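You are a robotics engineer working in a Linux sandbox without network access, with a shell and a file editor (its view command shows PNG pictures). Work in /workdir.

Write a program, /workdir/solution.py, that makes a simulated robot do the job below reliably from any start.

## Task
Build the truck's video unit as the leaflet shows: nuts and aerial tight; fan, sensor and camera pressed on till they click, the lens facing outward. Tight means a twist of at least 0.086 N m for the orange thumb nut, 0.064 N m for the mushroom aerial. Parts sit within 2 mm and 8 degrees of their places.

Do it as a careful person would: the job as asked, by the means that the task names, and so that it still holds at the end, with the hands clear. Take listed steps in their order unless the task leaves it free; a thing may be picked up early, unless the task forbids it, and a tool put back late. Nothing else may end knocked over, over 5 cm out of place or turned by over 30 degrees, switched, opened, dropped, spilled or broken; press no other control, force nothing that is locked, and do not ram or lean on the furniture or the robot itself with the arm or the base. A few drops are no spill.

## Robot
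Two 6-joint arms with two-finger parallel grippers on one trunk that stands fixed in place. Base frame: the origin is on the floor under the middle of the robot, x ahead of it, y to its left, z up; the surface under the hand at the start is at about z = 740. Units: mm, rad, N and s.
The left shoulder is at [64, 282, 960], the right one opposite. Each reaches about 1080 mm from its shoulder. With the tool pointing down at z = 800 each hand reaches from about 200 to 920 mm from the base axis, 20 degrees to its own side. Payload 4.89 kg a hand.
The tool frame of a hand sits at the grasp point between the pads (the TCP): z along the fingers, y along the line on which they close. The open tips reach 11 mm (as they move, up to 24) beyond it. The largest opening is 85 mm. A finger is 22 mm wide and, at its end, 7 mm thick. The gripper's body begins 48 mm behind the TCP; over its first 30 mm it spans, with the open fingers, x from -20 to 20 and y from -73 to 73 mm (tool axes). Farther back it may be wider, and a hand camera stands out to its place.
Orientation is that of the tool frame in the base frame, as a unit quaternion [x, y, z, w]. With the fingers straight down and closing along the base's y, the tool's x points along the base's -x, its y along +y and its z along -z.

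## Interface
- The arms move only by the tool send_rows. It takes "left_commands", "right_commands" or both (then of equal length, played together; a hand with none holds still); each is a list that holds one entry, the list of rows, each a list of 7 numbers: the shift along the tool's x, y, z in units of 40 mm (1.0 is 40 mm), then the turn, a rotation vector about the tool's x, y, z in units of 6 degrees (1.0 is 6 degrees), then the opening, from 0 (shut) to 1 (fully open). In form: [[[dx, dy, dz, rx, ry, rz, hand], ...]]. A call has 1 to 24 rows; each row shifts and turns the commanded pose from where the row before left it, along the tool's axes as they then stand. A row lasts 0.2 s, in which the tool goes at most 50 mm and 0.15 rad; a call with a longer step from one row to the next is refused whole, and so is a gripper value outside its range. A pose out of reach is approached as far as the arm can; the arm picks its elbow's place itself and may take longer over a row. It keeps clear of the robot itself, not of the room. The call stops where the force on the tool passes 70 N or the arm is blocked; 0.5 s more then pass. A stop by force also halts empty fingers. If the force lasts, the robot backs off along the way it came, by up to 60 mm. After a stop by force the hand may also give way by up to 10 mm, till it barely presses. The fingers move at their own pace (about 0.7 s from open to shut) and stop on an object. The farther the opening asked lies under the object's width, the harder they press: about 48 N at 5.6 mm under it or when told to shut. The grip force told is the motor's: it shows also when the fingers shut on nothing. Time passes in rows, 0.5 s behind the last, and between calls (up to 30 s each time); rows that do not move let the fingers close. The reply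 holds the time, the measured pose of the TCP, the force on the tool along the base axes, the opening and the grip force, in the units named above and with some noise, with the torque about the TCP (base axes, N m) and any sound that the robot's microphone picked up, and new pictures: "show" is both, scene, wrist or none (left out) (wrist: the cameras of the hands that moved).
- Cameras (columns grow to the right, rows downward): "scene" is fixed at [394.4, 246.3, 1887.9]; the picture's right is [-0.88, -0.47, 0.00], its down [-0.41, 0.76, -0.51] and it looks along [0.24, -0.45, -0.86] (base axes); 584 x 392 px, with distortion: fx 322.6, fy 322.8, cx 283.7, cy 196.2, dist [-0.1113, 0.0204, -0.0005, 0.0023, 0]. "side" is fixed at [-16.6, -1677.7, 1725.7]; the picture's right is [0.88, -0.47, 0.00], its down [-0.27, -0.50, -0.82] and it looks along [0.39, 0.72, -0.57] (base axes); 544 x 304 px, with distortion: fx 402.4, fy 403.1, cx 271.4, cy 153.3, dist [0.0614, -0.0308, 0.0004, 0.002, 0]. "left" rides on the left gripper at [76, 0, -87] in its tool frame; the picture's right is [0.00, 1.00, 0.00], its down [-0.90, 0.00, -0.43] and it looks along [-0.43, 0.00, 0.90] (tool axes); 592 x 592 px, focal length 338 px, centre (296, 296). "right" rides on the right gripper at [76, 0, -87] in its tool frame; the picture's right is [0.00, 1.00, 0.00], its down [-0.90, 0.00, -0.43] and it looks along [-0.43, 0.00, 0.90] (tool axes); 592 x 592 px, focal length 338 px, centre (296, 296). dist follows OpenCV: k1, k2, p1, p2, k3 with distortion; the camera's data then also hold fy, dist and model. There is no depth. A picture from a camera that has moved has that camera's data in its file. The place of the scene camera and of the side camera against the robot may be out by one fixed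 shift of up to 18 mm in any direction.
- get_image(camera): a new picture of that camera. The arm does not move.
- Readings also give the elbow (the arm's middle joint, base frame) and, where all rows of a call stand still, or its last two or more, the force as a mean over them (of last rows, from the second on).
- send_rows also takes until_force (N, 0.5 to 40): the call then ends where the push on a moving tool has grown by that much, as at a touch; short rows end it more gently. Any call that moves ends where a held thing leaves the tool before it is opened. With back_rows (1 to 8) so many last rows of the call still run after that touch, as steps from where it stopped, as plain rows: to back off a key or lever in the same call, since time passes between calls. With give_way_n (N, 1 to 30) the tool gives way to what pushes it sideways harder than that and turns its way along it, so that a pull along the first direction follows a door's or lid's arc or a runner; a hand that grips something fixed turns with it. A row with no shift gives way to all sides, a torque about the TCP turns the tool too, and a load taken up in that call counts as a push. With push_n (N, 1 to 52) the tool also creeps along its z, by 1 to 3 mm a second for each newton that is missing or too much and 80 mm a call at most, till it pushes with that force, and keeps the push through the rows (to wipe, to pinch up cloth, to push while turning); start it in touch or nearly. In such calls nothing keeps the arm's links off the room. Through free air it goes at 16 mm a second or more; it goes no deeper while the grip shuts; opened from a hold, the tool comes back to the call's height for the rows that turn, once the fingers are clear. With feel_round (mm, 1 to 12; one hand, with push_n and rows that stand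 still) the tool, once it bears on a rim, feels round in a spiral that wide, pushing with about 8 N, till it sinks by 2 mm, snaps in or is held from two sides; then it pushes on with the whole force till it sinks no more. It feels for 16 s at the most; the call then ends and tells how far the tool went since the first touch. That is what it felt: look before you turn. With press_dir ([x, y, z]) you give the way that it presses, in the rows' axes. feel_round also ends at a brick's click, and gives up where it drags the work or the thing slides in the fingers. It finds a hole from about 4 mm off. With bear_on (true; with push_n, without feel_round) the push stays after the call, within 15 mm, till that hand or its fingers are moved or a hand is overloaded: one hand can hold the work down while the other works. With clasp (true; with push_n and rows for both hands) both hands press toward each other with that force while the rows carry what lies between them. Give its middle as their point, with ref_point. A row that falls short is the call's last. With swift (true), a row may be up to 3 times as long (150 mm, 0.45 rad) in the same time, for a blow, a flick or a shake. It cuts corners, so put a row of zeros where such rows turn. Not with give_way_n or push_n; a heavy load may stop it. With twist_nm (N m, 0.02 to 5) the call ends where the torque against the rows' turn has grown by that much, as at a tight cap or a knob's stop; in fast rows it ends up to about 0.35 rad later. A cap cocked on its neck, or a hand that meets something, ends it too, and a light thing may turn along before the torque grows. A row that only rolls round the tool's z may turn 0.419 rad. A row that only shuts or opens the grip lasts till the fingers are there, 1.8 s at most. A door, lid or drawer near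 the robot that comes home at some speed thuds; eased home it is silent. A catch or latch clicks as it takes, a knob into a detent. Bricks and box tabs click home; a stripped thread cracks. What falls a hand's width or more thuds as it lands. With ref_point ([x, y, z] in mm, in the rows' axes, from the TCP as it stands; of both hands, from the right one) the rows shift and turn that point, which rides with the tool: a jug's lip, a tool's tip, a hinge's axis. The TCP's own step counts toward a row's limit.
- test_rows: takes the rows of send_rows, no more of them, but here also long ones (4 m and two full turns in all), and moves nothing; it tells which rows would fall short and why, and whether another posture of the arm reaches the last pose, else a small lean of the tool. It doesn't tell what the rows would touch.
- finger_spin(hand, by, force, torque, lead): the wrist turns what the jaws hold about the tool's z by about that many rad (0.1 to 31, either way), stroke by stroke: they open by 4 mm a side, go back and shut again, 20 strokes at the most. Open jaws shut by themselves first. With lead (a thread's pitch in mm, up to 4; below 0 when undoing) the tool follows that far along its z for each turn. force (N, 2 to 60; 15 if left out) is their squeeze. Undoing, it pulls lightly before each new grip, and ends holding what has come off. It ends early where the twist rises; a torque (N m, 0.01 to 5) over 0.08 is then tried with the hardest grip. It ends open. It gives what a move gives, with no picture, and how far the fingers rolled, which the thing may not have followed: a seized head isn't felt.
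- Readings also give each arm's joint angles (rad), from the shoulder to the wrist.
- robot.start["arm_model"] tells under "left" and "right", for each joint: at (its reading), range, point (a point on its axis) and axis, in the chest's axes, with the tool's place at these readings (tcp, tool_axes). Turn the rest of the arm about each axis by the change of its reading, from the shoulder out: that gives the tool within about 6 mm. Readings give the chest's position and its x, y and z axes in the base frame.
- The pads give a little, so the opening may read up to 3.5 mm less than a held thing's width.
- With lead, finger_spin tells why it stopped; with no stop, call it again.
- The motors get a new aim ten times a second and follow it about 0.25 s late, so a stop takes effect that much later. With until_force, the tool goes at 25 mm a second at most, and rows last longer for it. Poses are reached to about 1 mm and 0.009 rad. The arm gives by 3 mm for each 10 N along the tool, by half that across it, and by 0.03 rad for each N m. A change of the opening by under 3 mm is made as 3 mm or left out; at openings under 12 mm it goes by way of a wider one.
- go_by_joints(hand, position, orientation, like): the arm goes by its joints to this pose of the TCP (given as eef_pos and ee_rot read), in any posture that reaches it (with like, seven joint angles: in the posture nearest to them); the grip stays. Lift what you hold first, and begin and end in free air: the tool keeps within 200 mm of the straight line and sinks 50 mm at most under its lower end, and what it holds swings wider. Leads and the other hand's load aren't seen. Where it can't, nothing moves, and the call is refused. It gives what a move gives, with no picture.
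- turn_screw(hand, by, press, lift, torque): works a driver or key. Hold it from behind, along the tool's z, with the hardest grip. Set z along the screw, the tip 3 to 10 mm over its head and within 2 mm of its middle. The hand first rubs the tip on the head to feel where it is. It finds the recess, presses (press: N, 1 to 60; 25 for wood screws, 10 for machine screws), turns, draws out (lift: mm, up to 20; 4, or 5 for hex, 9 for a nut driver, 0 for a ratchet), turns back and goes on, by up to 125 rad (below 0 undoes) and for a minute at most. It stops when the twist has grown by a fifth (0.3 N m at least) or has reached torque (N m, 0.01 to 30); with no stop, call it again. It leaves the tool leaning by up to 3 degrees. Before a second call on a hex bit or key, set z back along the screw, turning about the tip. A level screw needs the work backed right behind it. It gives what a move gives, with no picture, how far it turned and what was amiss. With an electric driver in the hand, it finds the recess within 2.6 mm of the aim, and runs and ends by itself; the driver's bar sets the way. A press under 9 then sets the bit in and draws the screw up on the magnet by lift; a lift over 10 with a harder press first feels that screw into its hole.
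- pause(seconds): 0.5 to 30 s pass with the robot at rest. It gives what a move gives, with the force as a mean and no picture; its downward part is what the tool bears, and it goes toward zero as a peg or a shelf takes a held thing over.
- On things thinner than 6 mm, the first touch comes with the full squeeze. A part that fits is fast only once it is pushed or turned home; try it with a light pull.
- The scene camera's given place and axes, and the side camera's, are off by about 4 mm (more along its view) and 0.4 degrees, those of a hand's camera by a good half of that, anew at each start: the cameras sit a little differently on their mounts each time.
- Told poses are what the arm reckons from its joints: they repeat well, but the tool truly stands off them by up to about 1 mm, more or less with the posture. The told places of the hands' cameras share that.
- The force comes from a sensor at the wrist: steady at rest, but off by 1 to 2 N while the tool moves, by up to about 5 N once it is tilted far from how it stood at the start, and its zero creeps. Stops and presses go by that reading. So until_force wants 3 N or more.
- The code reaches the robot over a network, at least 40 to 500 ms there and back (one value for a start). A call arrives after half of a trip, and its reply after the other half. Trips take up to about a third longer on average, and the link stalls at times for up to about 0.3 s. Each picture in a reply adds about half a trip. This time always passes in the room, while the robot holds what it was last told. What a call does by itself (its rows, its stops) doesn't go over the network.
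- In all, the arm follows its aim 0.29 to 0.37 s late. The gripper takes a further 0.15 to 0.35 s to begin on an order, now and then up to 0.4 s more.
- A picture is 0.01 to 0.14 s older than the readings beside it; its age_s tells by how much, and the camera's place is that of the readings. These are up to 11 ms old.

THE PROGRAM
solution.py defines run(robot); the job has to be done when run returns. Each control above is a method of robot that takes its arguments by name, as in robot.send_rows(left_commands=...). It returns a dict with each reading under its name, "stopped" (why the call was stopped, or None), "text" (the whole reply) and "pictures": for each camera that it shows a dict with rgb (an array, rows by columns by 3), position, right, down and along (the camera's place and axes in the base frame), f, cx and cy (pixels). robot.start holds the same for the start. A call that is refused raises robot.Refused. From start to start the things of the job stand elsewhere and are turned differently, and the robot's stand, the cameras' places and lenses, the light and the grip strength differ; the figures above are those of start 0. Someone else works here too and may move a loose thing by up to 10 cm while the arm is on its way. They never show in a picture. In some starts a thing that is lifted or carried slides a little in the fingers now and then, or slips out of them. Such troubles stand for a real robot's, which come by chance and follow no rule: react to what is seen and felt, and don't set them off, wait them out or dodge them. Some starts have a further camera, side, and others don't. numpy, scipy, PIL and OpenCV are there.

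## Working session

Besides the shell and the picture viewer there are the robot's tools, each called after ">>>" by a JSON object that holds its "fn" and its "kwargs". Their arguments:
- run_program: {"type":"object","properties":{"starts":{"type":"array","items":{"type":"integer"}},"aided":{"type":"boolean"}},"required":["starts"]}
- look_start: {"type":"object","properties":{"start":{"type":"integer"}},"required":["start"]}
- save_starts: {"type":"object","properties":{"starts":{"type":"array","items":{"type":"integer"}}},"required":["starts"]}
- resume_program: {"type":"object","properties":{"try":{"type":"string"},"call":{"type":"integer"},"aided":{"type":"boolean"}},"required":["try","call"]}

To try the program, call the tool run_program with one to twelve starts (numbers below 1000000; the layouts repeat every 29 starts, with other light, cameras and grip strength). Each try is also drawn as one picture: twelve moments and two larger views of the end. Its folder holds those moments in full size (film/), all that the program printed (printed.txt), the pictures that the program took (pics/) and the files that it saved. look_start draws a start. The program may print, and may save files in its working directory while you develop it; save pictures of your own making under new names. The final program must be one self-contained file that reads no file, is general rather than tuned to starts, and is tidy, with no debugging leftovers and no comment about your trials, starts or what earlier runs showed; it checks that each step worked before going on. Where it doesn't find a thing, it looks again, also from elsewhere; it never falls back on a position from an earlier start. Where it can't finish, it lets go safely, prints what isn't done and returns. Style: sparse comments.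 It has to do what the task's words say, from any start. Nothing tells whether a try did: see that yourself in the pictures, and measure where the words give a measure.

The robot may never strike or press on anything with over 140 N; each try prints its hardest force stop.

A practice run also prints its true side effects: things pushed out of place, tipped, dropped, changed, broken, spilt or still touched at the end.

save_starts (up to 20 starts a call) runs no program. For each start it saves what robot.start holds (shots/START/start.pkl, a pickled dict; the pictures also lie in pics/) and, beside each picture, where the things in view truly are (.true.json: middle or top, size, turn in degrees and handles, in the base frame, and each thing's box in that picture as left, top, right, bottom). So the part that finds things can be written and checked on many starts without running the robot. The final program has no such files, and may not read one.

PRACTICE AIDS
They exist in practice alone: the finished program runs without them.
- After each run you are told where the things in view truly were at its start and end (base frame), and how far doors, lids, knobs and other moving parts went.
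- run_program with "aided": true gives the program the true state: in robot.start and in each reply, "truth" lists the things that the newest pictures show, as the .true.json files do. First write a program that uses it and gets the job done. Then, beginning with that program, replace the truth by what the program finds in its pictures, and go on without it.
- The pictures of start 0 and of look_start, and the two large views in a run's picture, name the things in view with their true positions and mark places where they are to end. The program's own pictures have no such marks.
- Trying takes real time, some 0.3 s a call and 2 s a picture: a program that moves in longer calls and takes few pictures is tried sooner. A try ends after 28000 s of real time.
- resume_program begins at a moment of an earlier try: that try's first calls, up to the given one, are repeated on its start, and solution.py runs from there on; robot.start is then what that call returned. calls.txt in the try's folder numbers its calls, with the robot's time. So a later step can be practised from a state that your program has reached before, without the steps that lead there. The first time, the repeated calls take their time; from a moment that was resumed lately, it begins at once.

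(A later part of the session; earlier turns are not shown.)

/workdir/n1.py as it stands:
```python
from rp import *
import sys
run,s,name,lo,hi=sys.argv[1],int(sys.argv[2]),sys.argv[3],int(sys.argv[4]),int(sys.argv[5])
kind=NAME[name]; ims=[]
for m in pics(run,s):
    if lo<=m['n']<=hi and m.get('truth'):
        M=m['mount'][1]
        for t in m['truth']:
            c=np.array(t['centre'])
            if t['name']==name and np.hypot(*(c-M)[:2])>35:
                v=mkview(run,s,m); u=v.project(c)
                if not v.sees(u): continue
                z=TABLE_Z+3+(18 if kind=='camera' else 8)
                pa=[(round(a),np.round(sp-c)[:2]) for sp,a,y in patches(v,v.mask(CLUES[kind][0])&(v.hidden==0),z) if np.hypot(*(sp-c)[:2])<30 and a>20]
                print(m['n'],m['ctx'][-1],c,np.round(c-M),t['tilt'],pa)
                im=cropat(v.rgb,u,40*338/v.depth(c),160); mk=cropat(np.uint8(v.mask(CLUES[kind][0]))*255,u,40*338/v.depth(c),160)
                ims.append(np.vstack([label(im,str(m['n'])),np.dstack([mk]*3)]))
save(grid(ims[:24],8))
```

View /workdir/v/a.png

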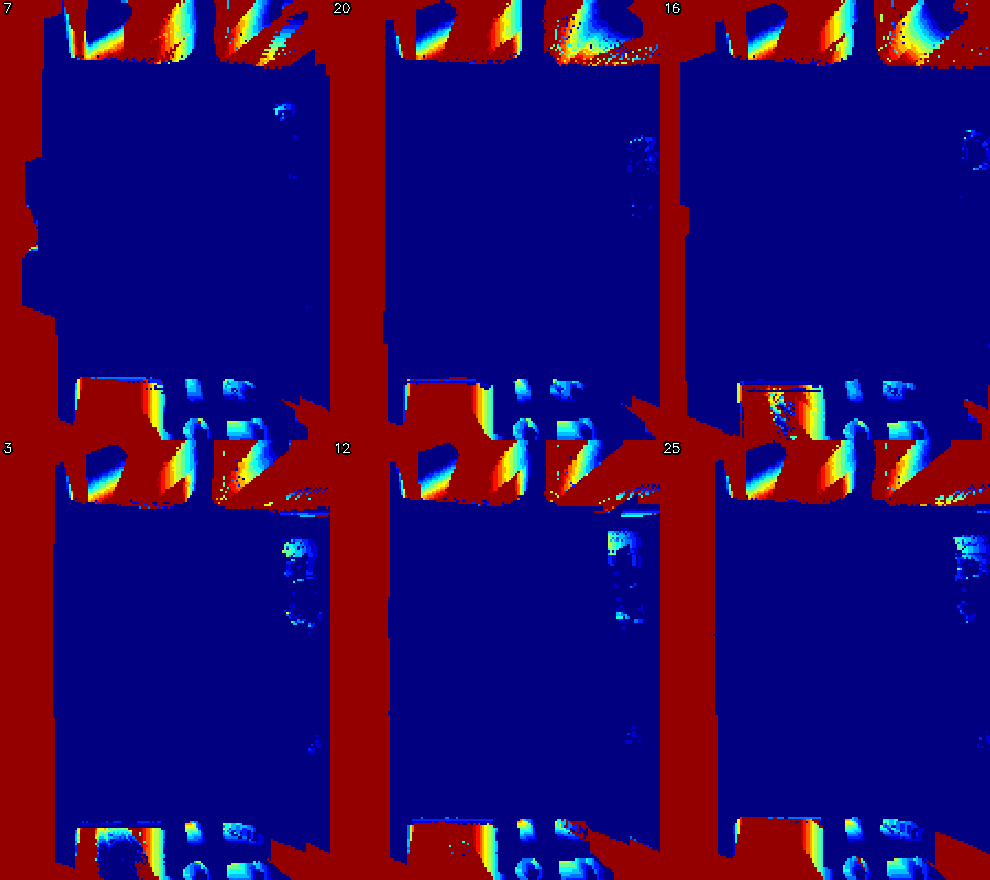

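```bash
cd /workdir && sed -i "s/and m.get('truth'):/and m.get('truth') and m['mount']:/" n1.py && python n1.py 014 30 'round fan' 0 720 | head -30; sed -n 941,1010p runs/014_start30/log.txt | grep -E "note|search|inspect" | cut -c1-420
```

```text
11 get_bearings [770. 290. 751.] [107. 232.  -2.] 0 [(328, array([ 8., -1.]))]
18 get_bearings [770. 290. 751.] [107. 232.  -2.] 0 [(1228, array([ 2., 12.]))]
56 get_bearings [770. 290. 751.] [105. 234.   1.] 0 [(1035, array([1., 3.]))]
59 get_bearings [770. 290. 751.] [105. 234.   1.] 0 [(968, array([1., 4.]))]
62 get_bearings [770. 290. 751.] [105. 234.   1.] 0 [(992, array([1., 3.]))]
91 inspect [770. 290. 751.] [105. 234.   1.] 0 [(1008, array([1., 4.]))]
94 inspect [770. 290. 751.] [105. 234.   1.] 0 [(905, array([2., 1.]))]
104 search [770. 290. 751.] [105. 234.   1.] 0 [(943, array([2., 2.]))]
107 search [770. 290. 751.] [105. 234.   1.] 0 []
110 inspect [770. 290. 751.] [105. 234.   1.] 0 [(1013, array([2., 3.]))]
113 inspect [770. 290. 751.] [105. 234.   1.] 0 [(777, array([-3.,  1.]))]
164 inspect [770. 290. 751.] [105. 233.   1.] 0 [(996, array([2., 3.]))]
167 inspect [770. 290. 751.] [105. 233.   1.] 0 [(985, array([-1.,  5.]))]
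220 inspect [770. 290. 751.] [105. 233.   1.] 0 [(953, array([-0.,  5.]))]
478 thread_on [770. 291. 751.] [105. 235.  -1.] 0 [(1037, array([0., 9.]))]
514 inspect [770. 291. 751.] [105. 234.   1.] 0 [(1608, array([-19.,   2.]))]
517 inspect [770. 291. 751.] [105. 234.   1.] 0 []
520 search [770. 291. 751.] [105. 234.   1.] 0 [(904, array([1., 3.]))]
523 search [770. 291. 751.] [105. 234.   1.] 0 []
526 inspect [770. 291. 751.] [105. 234.   1.] 0 [(1596, array([-19.,   2.]))]
529 inspect [770. 291. 751.] [105. 234.   1.] 0 []
532 search [770. 291. 751.] [105. 234.   1.] 0 [(951, array([1., 3.]))]
535 search [770. 291. 751.] [105. 234.   1.] 0 []
538 inspect [770. 291. 751.] [105. 234.   1.] 0 [(1567, array([-19.,   2.]))]
541 inspect [770. 291. 751.] [105. 234.   1.] 0 []
544 search [770. 291. 751.] [105. 234.   1.] 0 [(953, array([1., 4.]))]
547 search [770. 291. 751.] [105. 234.   1.] 0 []
550 inspect [770. 291. 751.] [105. 234.   1.] 0 [(1557, array([-19.,   2.]))]
553 inspect [770. 291. 751.] [105. 234.   1.] 0 []
556 search [770. 291. 751.] [105. 234.   1.] 0 [(941, array([1., 3.]))]
   > inspect [[770.13 291.64 750.81], fan]
    > note 
    < note [<camera 752.6 225.1 759.3 ax[-0.  0.  1.] s0.32 low745.3>, <standoff 723.2 415.5 750.2 ax[-0.95  0.05 -0.3 ] s0.20 low743.3>]
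   < inspect []
   > search [fan]
    > note 
    < note [<fan 770.4 292.8 750.8 ax[-0. -0.  1.] s0.47 low745.3>, <camera 752.6 225.6 759.3 ax[-0.  0.  1.] s0.29 low745.3>]
   > inspect [[770.39 292.78 750.82], fan]
    > note 
    < note [<camera 752.6 225.3 759.3 ax[-0. -0.  1.] s0.33 low745.3>]
   < inspect []
   > search [fan]
    > note 
    < note [<fan 770.4 292.6 750.8 ax[-0. -0.  1.] s0.47 low745.3>, <camera 752.5 225.4 759.3 ax[ 0. -0.  1.] s0.32 low745.3>]
   > inspect [[770.44 292.56 750.82], fan]
    > note 
    < note [<camera 752.6 225.4 759.3 ax[-0.  0.  1.] s0.34 low745.3>]
   < inspect []
   > search [fan]
    > note 
    < note [<fan 770.2 292.7 750.8 ax[-0. -0.  1.] s0.49 low745.3>, <camera 752.4 225.5 759.3 ax[-0.  0.  1.] s0.33 low745.3>]
   > inspect [[770.2  292.74 750.82], fan]
    > note 
    < note [<camera 752.6 225.5 759.3 ax[ 0. -0.  1.] s0.33 low745.3>, <standoff 723.0 415.7 750.2 ax[0.98 0.22 0.02] s0.19 low745.0>]
   < inspect []
   > search [fan]
    > note 
    < note [<fan 770.3 292.7 750.8 ax[-0. -0.  1.] s0.50 low745.3>, <camera 752.5 225.6 759.3 ax[-0. -0.  1.] s0.33 low745.3>]
```

View /workdir/v/a.png

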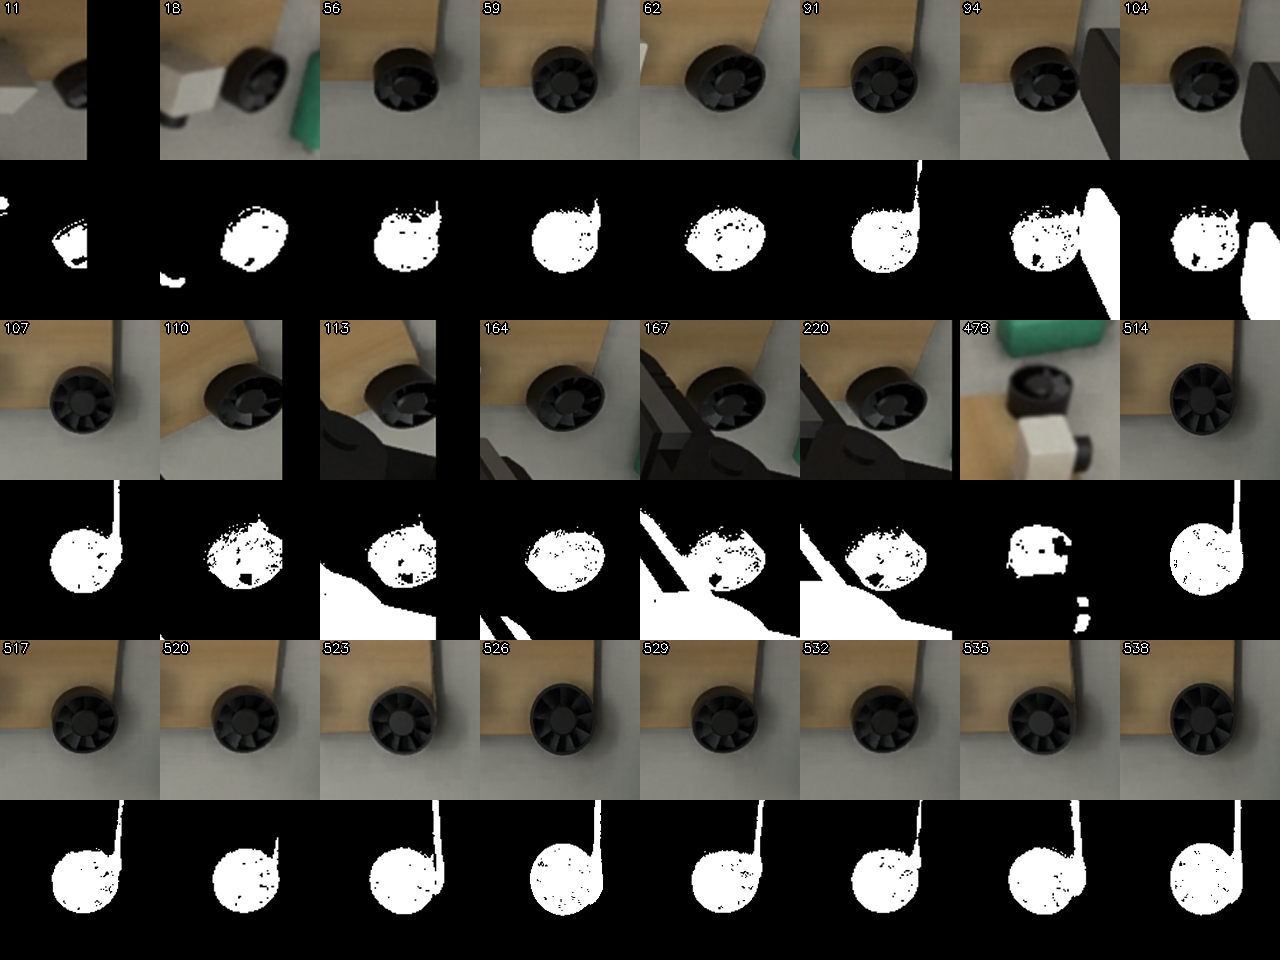

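```bash
cd /workdir && wc -l p1_vision.py p2_arm.py p3_job.py dev.py && cat build.sh && cat p1_vision.py
```

```text
  600 p1_vision.py
  308 p2_arm.py
  568 p3_job.py
  115 dev.py
 1591 total
#!/bin/bash
# [CAP=s] [EXTRA=file] build.sh [STOP] [RESUME]   |  build.sh final
cd /workdir
cat p1_vision.py p2_arm.py p3_job.py > core.py
if [ "$1" = final ]; then cp core.py solution.py; exit; fi
{ cat core.py; echo "STOP=${1:-99}; RESUME='${2}'; CAP=${CAP:-2200}"; [ -n "$EXTRA" ] && cat $EXTRA; cat dev.py; } > solution.py
python -c "import ast;ast.parse(open('solution.py').read())"
"""Builds the truck's video unit: finds the parts with the hand cameras, stacks them on the mount, tightens and presses them."""
from collections import namedtuple

import cv2
import numpy as np
from scipy.spatial.transform import Rotation

cv2.setNumThreads(1)

EX, EY, EZ = np.eye(3)
DOWN = np.diag([-1., 1., -1.])
TABLE_Z = 740.
BOARD = np.array([500., 224., 6.])
PLATE = np.array([156., 64., 5.])
LENS = np.array([76., 0., -87.])


# ---------------------------------------------------------------- geometry

def rot(v):
    return cv2.Rodrigues(np.asarray(v, float))[0]


def rotvec(R):
    return Rotation.from_matrix(R).as_rotvec()


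def nearest_rotation(matrix):
    u, _, v = np.linalg.svd(matrix)
    return u @ v


def about(axis, degrees):
    return rot(axis * np.radians(degrees))


def unit(v):
    return v / max(np.linalg.norm(v), 1e-9)


def angle(a, b):
    return np.degrees(np.arccos(np.clip(unit(a) @ unit(b), -1, 1)))


def swing(a, b):
    """The least rotation that takes direction a to direction b."""
    return about(unit(np.cross(a, b)), angle(a, b))


def heading(v):
    return np.degrees(np.arctan2(v[1], v[0]))


class Pose:
    def __init__(self, R, t):
        self.R, self.t = np.array(R, float), np.array(t, float)

    def __call__(self, points):
        return np.asarray(points, float) @ self.R.T + self.t

    def __mul__(self, other):
        return Pose(self.R @ other.R, self(other.t))

    def inv(self):
        return Pose(self.R.T, -self.R.T @ self.t)

    def shifted(self, v):
        return Pose(self.R, self.t + v)

    def turned(self, R, pivot):
        return Pose(R @ self.R, pivot + R @ (self.t - pivot))


def ring(r, z, x=0., y=0., n=28):
    a = np.arange(n) * 2 * np.pi / n
    return np.c_[x + r * np.cos(a), y + r * np.sin(a), np.full(n, z)]


def lathe(*profile, x=0., y=0.):
    return np.vstack([ring(r * 1.004, z, x, y) for r, z in profile])


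def box(xs, ys, zs):
    return np.array([(x, y, z) for x in xs for y in ys for z in zs], float)


def slab(lx, ly, r, *zs):
    corner = ring(r, 0, n=12)
    flat = np.vstack([corner + [sx * (lx / 2 - r), sy * (ly / 2 - r), 0] for sx in (-1, 1) for sy in (-1, 1)])
    flat = flat[cv2.convexHull(flat[:, :2].astype(np.float32), returnPoints=False)[:, 0]]
    return np.vstack([flat + z * EZ for z in zs])


def tip_z(opening):
    """How far the finger tips reach beyond the TCP."""
    return np.sqrt(57.5 ** 2 - (opening / 2 - 5.5) ** 2) - 33.2


def hand_hulls(opening):
    w, t = opening / 2, tip_z(opening)
    elbow = 62 + .13 * opening
    finger = [box((-11, 11), (w, w + 7), (t - 38, t)),
              box((-8, 8), (w + 5, w + 12.5), (t - 40, t - 6)),
              np.vstack([box((-15, 15), (w, w + 13), [t - 36]), box((-19, 19), (.3 * w, 24), [-80])]),
              np.vstack([box((-14, 14), (w + 5, w + 29), [t - 42]), box((-19, 19), (24, elbow), (-57 - .25 * opening, -80))])]
    return finger + [h * [1, -1, 1] for h in finger] + [box((-19, 19), (-40, 40), (-46, -80))]


# ---------------------------------------------------------------- the parts, each from convex pieces, origin under its middle

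Piece = namedtuple('Piece', 'points colour facing', defaults=[None])
STUDS = [(-20, -20), (20, 20), (-20, 20), (20, -20)]


def bores(r, *zs):
    return [Piece(ring(r, z), 'hole', EZ if z else -EZ) for z in zs]


def circuit(colour, block, top):
    eyes = [Piece(ring(4.5, 2, x, y), 'gold', EZ) for x, y in STUDS]
    return [Piece(slab(52, 52, 3, 0, 2), colour), Piece(box((-block, block), (-block, block), (2, top)), None)] + eyes


def camera_pieces():
    def forward(points):
        return points[:, [2, 1, 0]] * [-1, 1, 1] + 18 * EZ

    body = box((-10, 10), (-12, 12), (0, 28))
    faces = [Piece(body[(body - 14 * EZ) @ n > 0], 'crease', n) for n in (EZ, -EZ, EY, -EY)]
    holes = [Piece(ring(2.3, 0, 0, y), 'hole', -EZ) for y in (-6, 6)]
    return [Piece(body, 'white'), Piece(forward(lathe((6.75, 10), (6.75, 19.5))), 'jet'), Piece(forward(ring(4.8, 19.5)), 'crease', -EX)] + faces + holes


SHAPES = {
    'grommet': [Piece(lathe((5.75, 0), (5.75, 10)), 'red')] + bores(2.15, 0, 10),
    'standoff': [Piece(lathe((5, 0), (5, 14)), 'brass')] + bores(2.2, 0, 14),
    'nut': [Piece(lathe((8, 3), (8, 20)), 'orange'), Piece(lathe((5.25, 0), (5.25, 3)), 'orange')] + bores(2.2, 0, 20),
    'aerial': [Piece(lathe((7, 48), (11, 51.5), (11, 63.5), (7.5, 67)), 'red'), Piece(lathe((4, 10), (4, 48)), 'black'),
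               Piece(lathe((7, 0), (7, 10)), 'brass')],
    'green board': circuit('green', 9, 13),
    'purple board': circuit('purple', 12, 12),
    'fan': [Piece(lathe((16, 0), (16, 11)), 'dark'), Piece(ring(14.35, 11), 'hole', EZ), Piece(ring(6.1, 11), 'crease', EZ)],
    'sensor': [Piece(lathe((12, 8), (12, 10), (11.3, 11.4), (9.2, 12.6), (6, 13.5), (2.5, 14)), 'brass'),
               Piece(lathe((12, 0), (12, 8)), 'black')],
    'camera': camera_pieces(),
    'plate': [Piece(slab(*PLATE[:2], 4, 0), 'blue', EZ)],
}
WHITE_CHIPS = {
    'green board': [(-17.5, -4), (-18.4, 0), (0, -16.2), (0, 18), (4, 18), (12, 18.2), (18, -12), (16.7, -8), (16.4, 12)],
    'purple board': [(-19, -4), (-18.4, 0), (-17.6, 4), (-19.3, 8), (-18.2, 12), (-12, -18.7), (0, -18), (12, -18.5),
                     (-4, 19), (0, 18.2), (4, 17.8), (8, 17.6), (16.7, 4)],
}
HEIGHT = {kind: max(p.points[:, 2].max() for p in pieces) for kind, pieces in SHAPES.items()}


class Part:
    def __init__(self, kind, pose, score=0.):
        self.kind, self.pose, self.score, self.flat = kind, pose, score, False

    @property
    def middle(self):
        return self.pose(EZ * HEIGHT[self.kind] / 2)

    @property
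    def axis(self):
        return self.pose.R[:, 2]

    def hulls(self):
        return [self.pose(p.points) for p in SHAPES[self.kind] if p.facing is None]

    def lowest(self):
        return min(h[:, 2].min() for h in self.hulls())

    def highest(self):
        return max(h[:, 2].max() for h in self.hulls())

    def overlaps(self, other):
        width = np.ptp(SHAPES[self.kind][0].points[:, 0])
        return np.linalg.norm(self.middle - other.middle) < (.8 * width if self.kind == other.kind else 6)

    def within(self, frame):
        return Part(self.kind, frame * self.pose, self.score)


# ---------------------------------------------------------------- pictures

COLOURS = ['red', 'orange', 'brass', 'green', 'purple', 'blue', 'black', 'dark', 'jet', 'white', 'wood']


def tones(rgb, wood):
    """Two log colour ratios and the log brightness, each against the wooden board."""
    r, g, b = np.moveaxis(np.log(np.maximum(rgb, 0) + np.float32(4)), -1, 0)
    return r - g - wood[0], g - b - wood[1], g - wood[2]


def likeness(colour, a, b, light):
    least = np.minimum
    margin = {
        'red': lambda: least(a - .4, .6 * (a - .25) - b),
        'orange': lambda: least(least(a - .16 - .13 * b, .5 * (b - .45 * (a - .05))), a - .2),
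        'brass': lambda: least(least(.6 * (b - .2 + np.clip(light - .3, 0, .3)), .2 + .14 * b - a), a + .2),
        'gold': lambda: least(a + .22, b + .25),
        'green': lambda: least(-.3 - a, b + .22),
        'purple': lambda: least(-.52 - b, a + .22),
        'blue': lambda: least(least(-.25 - a, -.22 - b), .3 * (light + 1.3)),
        'black': lambda: least(.3 * (-.75 - light), .2 - np.maximum(abs(a + .1), .7 * abs(b + .25))),
        'dark': lambda: .3 * (-.65 - light),
        'jet': lambda: .3 * (-1.25 - light - np.maximum(a, 0)),
        'white': lambda: least(.3 * (light + .9), .14 - np.maximum(abs(a + .13), abs(b + .25))),
        'wood': lambda: least(.11 - abs(a - .02), .16 - abs(b - .02)),
    }[colour]()
    return np.clip(.5 + 8 * margin, 0, 1)


class Eye:
    """What is known of one hand camera: its offset on its mount and the board's colour in it."""

    def __init__(self):
        self.offset = np.zeros(6)
        self.wood = np.float32([.18, .36, 4.85])


class View:
    def __init__(self, picture, eye, tool, opening):
        self.rgb = cv2.GaussianBlur(np.asarray(picture['rgb']), (0, 0), .6)
        self.eye, self.tool, self.opening, self.f = eye, tool, opening, picture['f']
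        self.centre = np.array([picture['cx'], picture['cy']]) - .5
        self.told = Pose(nearest_rotation(np.c_[picture['right'], picture['down'], picture['along']]), picture['position'])
        self.bits = None
        self.aim()

    def aim(self):
        self.pose = self.told * Pose(rot(self.eye.offset[3:]), self.eye.offset[:3])
        hidden = self.cover([self.tool(h) for h in hand_hulls(self.opening)], 2)
        hidden[:3] = hidden[-3:] = hidden[:, :3] = hidden[:, -3:] = 1
        self.hidden = hidden

    def project(self, points):
        d = (points - self.pose.t) @ self.pose.R
        return self.centre + self.f * d[..., :2] / np.maximum(d[..., 2:], 5)

    def depth(self, point):
        return (point - self.pose.t) @ self.pose.R[:, 2]

    def at_height(self, pixels, z):
        p = (np.asarray(pixels, float) - self.centre) / self.f
        ray = np.concatenate([p, np.ones_like(p[..., :1])], -1) @ self.pose.R.T
        return self.pose.t + ray * ((z - self.pose.t[2]) / np.minimum(ray[..., 2:], -1e-3))

    def cover(self, hulls, grow=0):
        mask = np.zeros(self.rgb.shape[:2], np.uint8)
        for h in hulls:
            cv2.fillConvexPoly(mask, cv2.convexHull(np.int32(np.round(self.project(h) * 8))), 1, shift=3)
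        return cv2.dilate(mask, np.ones((2 * grow + 1,) * 2, np.uint8))

    def sees(self, pixels, hidden=None):
        p = np.clip(np.round(pixels).astype(int), 0, np.array(self.hidden.shape[::-1]) - 1)
        return (self.hidden if hidden is None else hidden)[p[..., 1], p[..., 0]] == 0

    def share(self, colour, points, glare=256):
        """The share of the points in sight that fall on that colour, or on a glare of that brightness."""
        pixels = self.project(points)
        where = tuple(np.round(pixels[self.sees(pixels)]).astype(int).T[::-1])
        return (self.mask(colour, where) | (self.rgb[where].max(-1) >= glare)).sum() / max(len(where[0]), 1)

    def sample(self, pixels):
        p = np.float32(pixels)
        return np.float32(cv2.remap(self.rgb, p[..., 0], p[..., 1], cv2.INTER_CUBIC, borderMode=cv2.BORDER_REPLICATE))

    def mask(self, colour, where=np.s_[:]):
        if self.bits is None:
            all_tones = tones(np.float32(self.rgb), self.eye.wood)
            self.bits = sum(np.uint16(likeness(c, *all_tones) > .5) << i for i, c in enumerate(COLOURS))
        return self.bits[where] & (1 << COLOURS.index(colour)) > 0

    def rate(self, points, normals):
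        """Pixels moved along the normals for each millimetre that the points move."""
        d = (points - self.pose.t) @ self.pose.R
        return (np.c_[normals, -(normals * d[:, :2]).sum(1) / d[:, 2]] * (self.f / d[:, 2:])) @ self.pose.R.T


# ---------------------------------------------------------------- fitting shapes to edges

def in_front(piece, other, eye):
    apart = piece.points.mean(0) - other.points.mean(0)
    k = np.argmax(abs(apart))
    return np.sign(apart[k]) * eye[k] > (np.sign(apart[k]) * piece.points[:, k]).min()


def outline(pieces, pose, view, hidden=None):
    """Yields each piece with the points and picture normals of its visible outline."""
    eye = pose.inv()(view.pose.t)
    shown = []
    for piece in pieces:
        if piece.facing is not None and unit(eye - piece.points.mean(0)) @ piece.facing < .25:
            continue
        points = pose(piece.points)
        pixels = view.project(points)
        order = cv2.convexHull(np.float32(pixels), returnPoints=False)[:, 0]
        points, pixels = points[order], pixels[order]
        edge = np.roll(pixels, -1, 0) - pixels
        length = np.hypot(*edge.T) + 1e-9
        shown.append((piece, points, pixels, length, edge[:, ::-1] * [1, -1] / length[:, None]))
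    for piece, points, _, length, normals in shown:
        if piece.colour is None:
            continue
        ends = np.cumsum(length)
        count = int(np.clip(ends[-1] / 2.5, 12, 48 + ends[-1] / 12))
        s = (np.arange(count) + .5) * ends[-1] / count
        k = np.searchsorted(ends, s)
        back = ((ends[k] - s) / length[k])[:, None]
        spots = points[k] * back + points[(k + 1) % len(points)] * (1 - back)
        pixels = view.project(spots)
        keep = view.sees(pixels, hidden)
        for other, _, corners, _, sides in shown:
            if other is piece or other.facing is not None or (piece.facing is not None and other is pieces[0]):
                continue
            if other.colour == piece.colour or not in_front(piece, other, eye):
                keep &= (pixels @ sides.T - (corners * sides).sum(1)).max(1) > .8
        if keep.any():
            yield piece, spots[keep], normals[k][keep]


def edges(view, colour, spots, normals, span):
    """How far along each normal the colour's edge lies, in pixels, and how clear it is."""
    steps = np.arange(-span - 3, span + 3.1, .5)
    rgb = view.sample(view.project(spots)[:, None] + normals[:, None] * steps[:, None])
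    a, b, light = tones(rgb, view.eye.wood)
    slope = np.linalg.norm(rgb[:, 6:-4] - rgb[:, 4:-6], axis=2) / np.sqrt(rgb[:, 5:-5].mean(2) + 20)
    here, before, after = slope[:, 1:-1], slope[:, :-2], slope[:, 2:]

    def inside(v):
        return (v[:, 1:-11] + v[:, 3:-9]) / 2

    def outside(v):
        return (v[:, 9:-3] + v[:, 11:-1]) / 2

    if colour == 'hole':
        bright = np.log(rgb.max(2) + 4)
        step = np.clip((outside(bright) - inside(bright)) * 3, 0, 1)
    elif colour == 'crease':
        step = np.full(here.shape, .5)
    else:
        like = likeness(colour, a, b, light)
        step = inside(like) * (1 - (.3 if colour == 'white' else .9) * outside(like))
    clear = (.03 + step) * here / (here + 1) * ((here >= before) & (here > after))
    best = (clear * np.sqrt(here) * np.exp(-.5 * (steps[6:-6] / span) ** 2)).argmax(1)
    pick = np.arange(len(best)), best
    bend = np.minimum(before[pick] - 2 * here[pick] + after[pick], -1e-6)
    return steps[6:-6][best] + np.clip(.25 * (before[pick] - after[pick]) / bend, -.3, .3), clear[pick]


def matches(kind, pose, view, span, riders=()):
    """Outline points, their picture rates, edge offsets, weights, and which of them bound a solid."""
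    rows, hidden = [], view.hidden
    for part in [r.within(pose) for r in sorted(riders, key=Part.highest, reverse=True)] + [Part(kind, pose)]:
        for piece, spots, normals in outline(SHAPES[part.kind], part.pose, view, hidden):
            if riders and piece.colour in ('hole', 'gold'):
                continue
            offset, weight = edges(view, piece.colour, spots, normals, span)
            rate = view.rate(spots, normals)
            if part.kind == 'plate':
                weight *= rate[:, 2] > -.1  # where its side shows, the edge is double
            rows.append((spots, rate, offset, weight, np.full(len(spots), piece.colour not in ('hole', 'crease', 'gold'))))
        if riders:
            hidden = hidden | view.cover(part.hulls(), 2)
    return [np.concatenate(c) for c in zip(*rows)]


def fit(kind, pose, views, shift=(8, 8, 4), turn=(25, 25, 25), axes=np.eye(3), spans=(6, 4, 3, 2, 2), riders=()):
    """Draws a shape onto its edges in the views; shift (mm) and turn (degrees) say how freely along the given axes."""
    frame = np.kron(np.eye(2), axes)
    prior = np.zeros((7, 7))
    prior[:6, :6] = frame @ np.diag(1 / np.r_[shift, np.radians(turn)] ** 2) @ frame.T
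    prior[6, 6] = 1 / .15 ** 2
    part, total = Part(kind, pose), np.zeros(7)
    for span in spans:
        found = [m for m in (matches(kind, part.pose, v, span, riders) for v in views) if m]
        if not found:
            return Part(kind, pose)
        spots, rate, offset, weight, solid = (np.concatenate(c) for c in zip(*found))
        J = np.c_[rate, np.cross(spots - part.middle, rate), solid]
        offset, step = offset - solid * total[6], np.zeros(7)
        for scale in (.7 * span, .4 * span, .25 * span):
            w = weight / (1 + ((offset - J @ step) / scale) ** 2) ** 2
            step = np.linalg.solve((J.T * w) @ J + prior, (J.T * w) @ offset - prior @ total)
        total += step
        part.pose = part.pose.turned(rot(step[3:6]), part.middle).shifted(step[:3])
        part.score = (weight * np.exp(-.5 * ((offset - J @ step) / .6) ** 2)).sum() / (len(weight) + 8)
    return part


# ---------------------------------------------------------------- finding the parts

# the colour that gives a part away, and that patch's least and greatest area (mm2)
CLUES = {
    'green board': ('green', 1000, 3600), 'purple board': ('purple', 1000, 3600), 'aerial': ('red', 220, 700),
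    'fan': ('black', 500, 1700), 'sensor': ('brass', 270, 750), 'camera': ('jet', 30, 330),
    'nut': ('orange', 130, 520), 'grommet': ('red', 55, 280), 'standoff': ('brass', 35, 260),
}
SPACERS = ('grommet', 'standoff')
ROUND = SPACERS + ('nut', 'aerial')
DISCS = ('fan', 'sensor')


def patches(view, mask, z):
    """The middle, area and long direction of each patch of a mask, as if it lay at height z."""
    mask = cv2.morphologyEx(np.uint8(mask), cv2.MORPH_OPEN, np.ones((3, 3), np.uint8))
    mask = cv2.morphologyEx(mask, cv2.MORPH_CLOSE, np.ones((3, 3), np.uint8))
    for contour in cv2.findContours(mask, cv2.RETR_EXTERNAL, cv2.CHAIN_APPROX_SIMPLE)[0]:
        pixels = cv2.convexHull(contour)[:, 0]
        flat = np.float32(view.at_height(pixels, z)[:, :2])
        middle, size, yaw = cv2.minAreaRect(flat)
        yield np.r_[middle, z], cv2.contourArea(flat), yaw + 90 * (size[1] > size[0])


def guesses(kind, view, spot, yaw, level):
    """Poses in which a part resting at that level could show its telling colour at that spot of the view."""
    def put(R, anchor):
        part = Part(kind, Pose(R, -R @ np.array(anchor, float)))
        return part.pose.shifted(view.at_height(view.project(spot), level - part.lowest()))

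    middle = EZ * HEIGHT[kind] / 2
    if 'board' in kind:
        return [put(about(EZ, yaw), (0, 0, 2))]
    if kind in DISCS:
        return [put(about(EZ, a) @ about(EY, lean), 1.3 * middle) for lean, a in [(0, 0)] + [(20, a) for a in range(0, 360, 45)]]
    if kind == 'camera':
        leans = [about(EY, a) for a in (-45, -22, 0, 22, 45, 68, 90, 158, 180)] + [about(EX, a) for a in (-90, -45, -22, 22, 45, 90)]
        return [put(about(EZ, a) @ lean, (-15, 0, 18)) for a in range(0, 360, 15) for lean in leans]
    if kind == 'aerial':
        return [put(about(EZ, a) @ about(EY, resting_tilt(kind)), (0, 0, 57)) for a in range(0, 360, 6)] + [put(np.eye(3), (0, 0, 60))]
    leans = [(90, a) for a in range(0, 360 if kind == 'nut' else 180, 45)] + [(55, a) for a in range(0, 360, 45) if kind == 'nut']
    return [put(about(EZ, a) @ about(EY, lean), middle) for lean, a in [(0, 0)] + leans]


def colour_match(kind, pose, views):
    """How well the pieces' places in the views coincide with patches of their colours, from 0 to 1."""
    solids = [p for p in SHAPES[kind] if p.facing is None]
    both, either = np.zeros((2, len(solids)))
    for view in views:
        eye = pose.inv()(view.pose.t)
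        pixels = [view.project(pose(p.points)) for p in solids]
        every = np.vstack(pixels)
        low = np.clip(every.min(0) - 4, 0, None).astype(int)
        window = np.s_[low[1]:max(int(every[:, 1].max()) + 5, 0), low[0]:max(int(every[:, 0].max()) + 5, 0)]
        seen = view.hidden[window] == 0
        if not seen.any():
            continue
        label = np.zeros(seen.shape, np.uint8)
        for i in sorted(range(len(solids)), key=lambda i: sum(in_front(solids[i], o, eye) for o in solids if o is not solids[i])):
            cv2.fillConvexPoly(label, cv2.convexHull(np.int32(pixels[i] - low + .5)), i + 1)
        for i, piece in enumerate(solids):
            if piece.colour:
                mine = np.isin(label, [k + 1 for k, p in enumerate(solids) if p.colour == piece.colour]) & seen
                shown = view.mask(piece.colour, window) & seen
                both[i] += (mine & shown).sum()
                either[i] += (mine | shown & (piece.colour != 'white')).sum()
    return np.mean((both / np.maximum(either, 1))[[p.colour is not None for p in solids]])


def rated(part, views):
    part.score *= colour_match(part.kind, part.pose, views) ** .5
    return part


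def fit_best(kind, poses, views):
    """The best of the fits that start from these poses; its score joins edges and colours."""
    if len(poses) > 20:
        match = np.array([colour_match(kind, p, views) for p in poses])
        poses = [poses[i] for i in np.argsort(-match)[:3 if kind == 'aerial' else 160] if match[i] > .3] or poses[:1]
    rounds = [(160, (12, 8)), (24, (9, 6, 4))] if kind == 'camera' else [(24, (7, 5, 3))]
    tries = [Part(kind, p) for p in poses]
    for count, spans in rounds + [(3, (4, 3, 2, 2))]:
        tries = sorted((rated(fit(kind, p.pose, views, (8, 8, 6), spans=spans), views) for p in tries[:count]), key=lambda p: -p.score)
    return tries[0]


def resting_tilt(kind):
    """The angle between the vertical and the axis of a round part that lies on its side."""
    return 86.5 if kind == 'aerial' else 90


def lay_flat(part, views, level):
    """The part refitted as resting squarely at that level, where the pictures allow that."""
    tilt = angle(part.axis, EZ)
    rest = 0 if tilt < 45 or part.kind not in ROUND else resting_tilt(part.kind)
    if part.kind in SPACERS and tilt > 135:
        rest = 180
    if abs(tilt - rest) > (10 if part.kind in SPACERS + ('nut',) else 6):
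        return part
    flat = Part(part.kind, part.pose.turned(about(unit(np.cross(EZ, part.axis)), rest - tilt), part.middle))
    sight = part.middle - np.mean([v.pose.t for v in views], 0)
    if abs(level - flat.lowest()) > 4:
        return part
    flat = fit(part.kind, flat.pose.shifted(sight * (level - flat.lowest()) / sight[2]), views, (3, 3, .01), (.01, .01, 10), spans=(4, 3, 2, 2))
    flat.flat = True
    return flat if rated(flat, views).score > .75 * part.score else part


def best_views(views, spot, count=3):
    around = spot + ring(9, 0, n=6)
    usable = [v for v in views if v.sees(v.project(around)).sum() >= 4]
    return sorted(usable, key=lambda v: np.linalg.norm(v.pose.t - spot) + 40 * (~v.sees(v.project(around))).sum())[:count]


def find_parts(views, wanted, known, kinds=CLUES, levels=(TABLE_Z + 3,)):
    """All loose parts that the views show at spots for which wanted(spot) holds; known hulls are passed over."""
    taken = [v.cover(known, 2) | v.hidden for v in views]
    parts = []
    for kind in kinds:
        colour, smallest, largest = CLUES[kind]
        z, tried = np.mean(levels) + (18 if kind == 'camera' else 8), []
        while True:
            spots = [(v, spot, yaw) for v, used in zip(views, taken) for spot, area, yaw in patches(v, v.mask(colour) & (used == 0), z)
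                     if smallest < area < largest and wanted(spot) and all(np.linalg.norm(spot - t) > 4 for t in tried)]
            if not spots:
                break
            view, spot, yaw = min(spots, key=lambda s: np.linalg.norm(s[1] - s[0].pose.t))
            tried.append(spot)
            near = best_views(views, spot)
            if not near:
                continue
            part = max((fit_best(kind, guesses(kind, view, spot, yaw, level), near) for level in levels), key=lambda p: p.score)
            if part.score > .18 and min(levels) - 8 < part.lowest() < max(levels) + 13:
                parts.append(part)
                for v, used in zip(views, taken):
                    used |= v.cover(part.hulls(), 2)
    return [p for p in parts if not any(q.score > p.score and p.overlaps(q) for q in parts)]


def square_up(part, views):
    """Turns a board's frame by quarters till its white chips lie as in the leaflet."""
    chips = np.array([(x, y, 2) for x, y in WHITE_CHIPS[part.kind]])

    def whiteness(pose):
        pixels = [view.project(pose(chips)) for view in views]
        return np.concatenate([np.log(v.sample(p[None])[0].min(1).clip(8))[v.sees(p)] for v, p in zip(views, pixels)] + [[3]]).mean()

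    part.pose = max((part.pose * Pose(about(EZ, a), np.zeros(3)) for a in range(0, 360, 90)), key=whiteness)


# ---------------------------------------------------------------- the mount; its x points to the rear, its origin is on the plate

JACK = (62, 17)
PINS = [(*STUDS[0], 40), (*STUDS[1], 40), (*STUDS[2], 33.3), (*STUDS[3], 33.3), (-58, -6, 8), (-58, 6, 8), (58, -17, 7.5)]
FITTINGS = [lathe((1.8, 0), (1.8, h), x=x, y=y) for x, y, h in PINS] + [lathe((6, 0), (6, 12), x=JACK[0], y=JACK[1])]
PEGS = [(side * x, -75, 3) for side in (-1, 1) for x in (95, 135, 175, 215)] + [(205, 70, 5)]
FIXTURE = ([slab(*BOARD[:2], 6, -11, -5), slab(*PLATE[:2], 4, -5, 0)] + [lathe((2, -5), (2, h), x=x, y=y) for x, y, h in PEGS]
           + [box((sx * 64, sx * 84.5), (sy * 18, sy * 38.5), (-5, 1)) for sx in (-1, 1) for sy in (-1, 1)])


def find_mount(view):
    """The blue plate that has the board all round it, or None."""
    z = TABLE_Z + BOARD[2] + PLATE[2]
    around = np.vstack([box(np.linspace(-70, 70, 12), (-50, 50), [-5]), box((-97, 97), np.linspace(-30, 30, 5), [-5])])
    for spot, area, yaw in patches(view, view.mask('blue') & (view.hidden == 0), z):
        pose = Pose(about(EZ, yaw), spot)
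        if .75 < area / (PLATE[0] * PLATE[1]) < 1.3 and view.share('wood', pose(around)) > .6:
            return fit('plate', pose, [view], shift=(8, 8, 2), turn=(.01, .01, 10), spans=(8, 5, 3)).pose


def learn_wood(eye, mount, views):
    points = mount(box(np.arange(-120, 121, 4), np.r_[-100:-45:4, 48:102:4], [-5]))
    seen = np.vstack([v.sample(v.project(points)[None])[0][v.sees(v.project(points))] for v in views])
    eye.wood = np.median(tones(seen, np.zeros(3)), 1).astype(np.float32)
    for view in views:
        view.bits = None


def calibrate(eye, mount, views):
    """Solves for the plate's pose and the camera's offset on the hand together; returns the plate's pose."""
    sigma = np.r_[20, 20, 5, .2, [2.5] * 3, [.004] * 3, .3, [.25] * 3 * len(views)]
    total = np.zeros(len(sigma))
    for span in (12, 9, 6, 4, 3, 2, 2):
        rows = []
        for i, view in enumerate(views):
            found = matches('plate', mount, view, span)
            if found:
                spots, rate, offset, weight, _ = found
                J = np.zeros((len(spots), len(sigma)))
                J[:, :3] = J[:, 11 + 3 * i:14 + 3 * i] = rate
                J[:, 3] = np.cross(spots - mount.t, rate)[:, 2]
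                J[:, 4:7] = -rate @ view.pose.R
                J[:, 7:10] = -np.cross(spots - view.pose.t, rate) @ view.pose.R
                J[:, 10] = 1
                rows.append((J, offset - J[:, 10:] @ total[10:], weight))
        J, offset, weight = (np.concatenate(c) for c in zip(*rows))
        step = np.zeros(len(sigma))
        for scale in (span, .5 * span, .25 * span):
            w = weight / (1 + ((offset - J @ step) / scale) ** 2) ** 2
            step = np.linalg.solve((J.T * w) @ J + np.diag(sigma ** -2), (J.T * w) @ offset - total / sigma ** 2)
        total += step
        mount = mount.turned(rot(EZ * step[3]), mount.t).shifted(step[:3])
        eye.offset = eye.offset + step[4:10]
        for view in views:
            view.aim()
    jack = ring(3.5, 4, *JACK)
    ends = [mount, mount * Pose(about(EZ, 180), np.zeros(3))]
    return max(ends, key=lambda m: sum(v.share('brass', m(jack)) for v in views))
```

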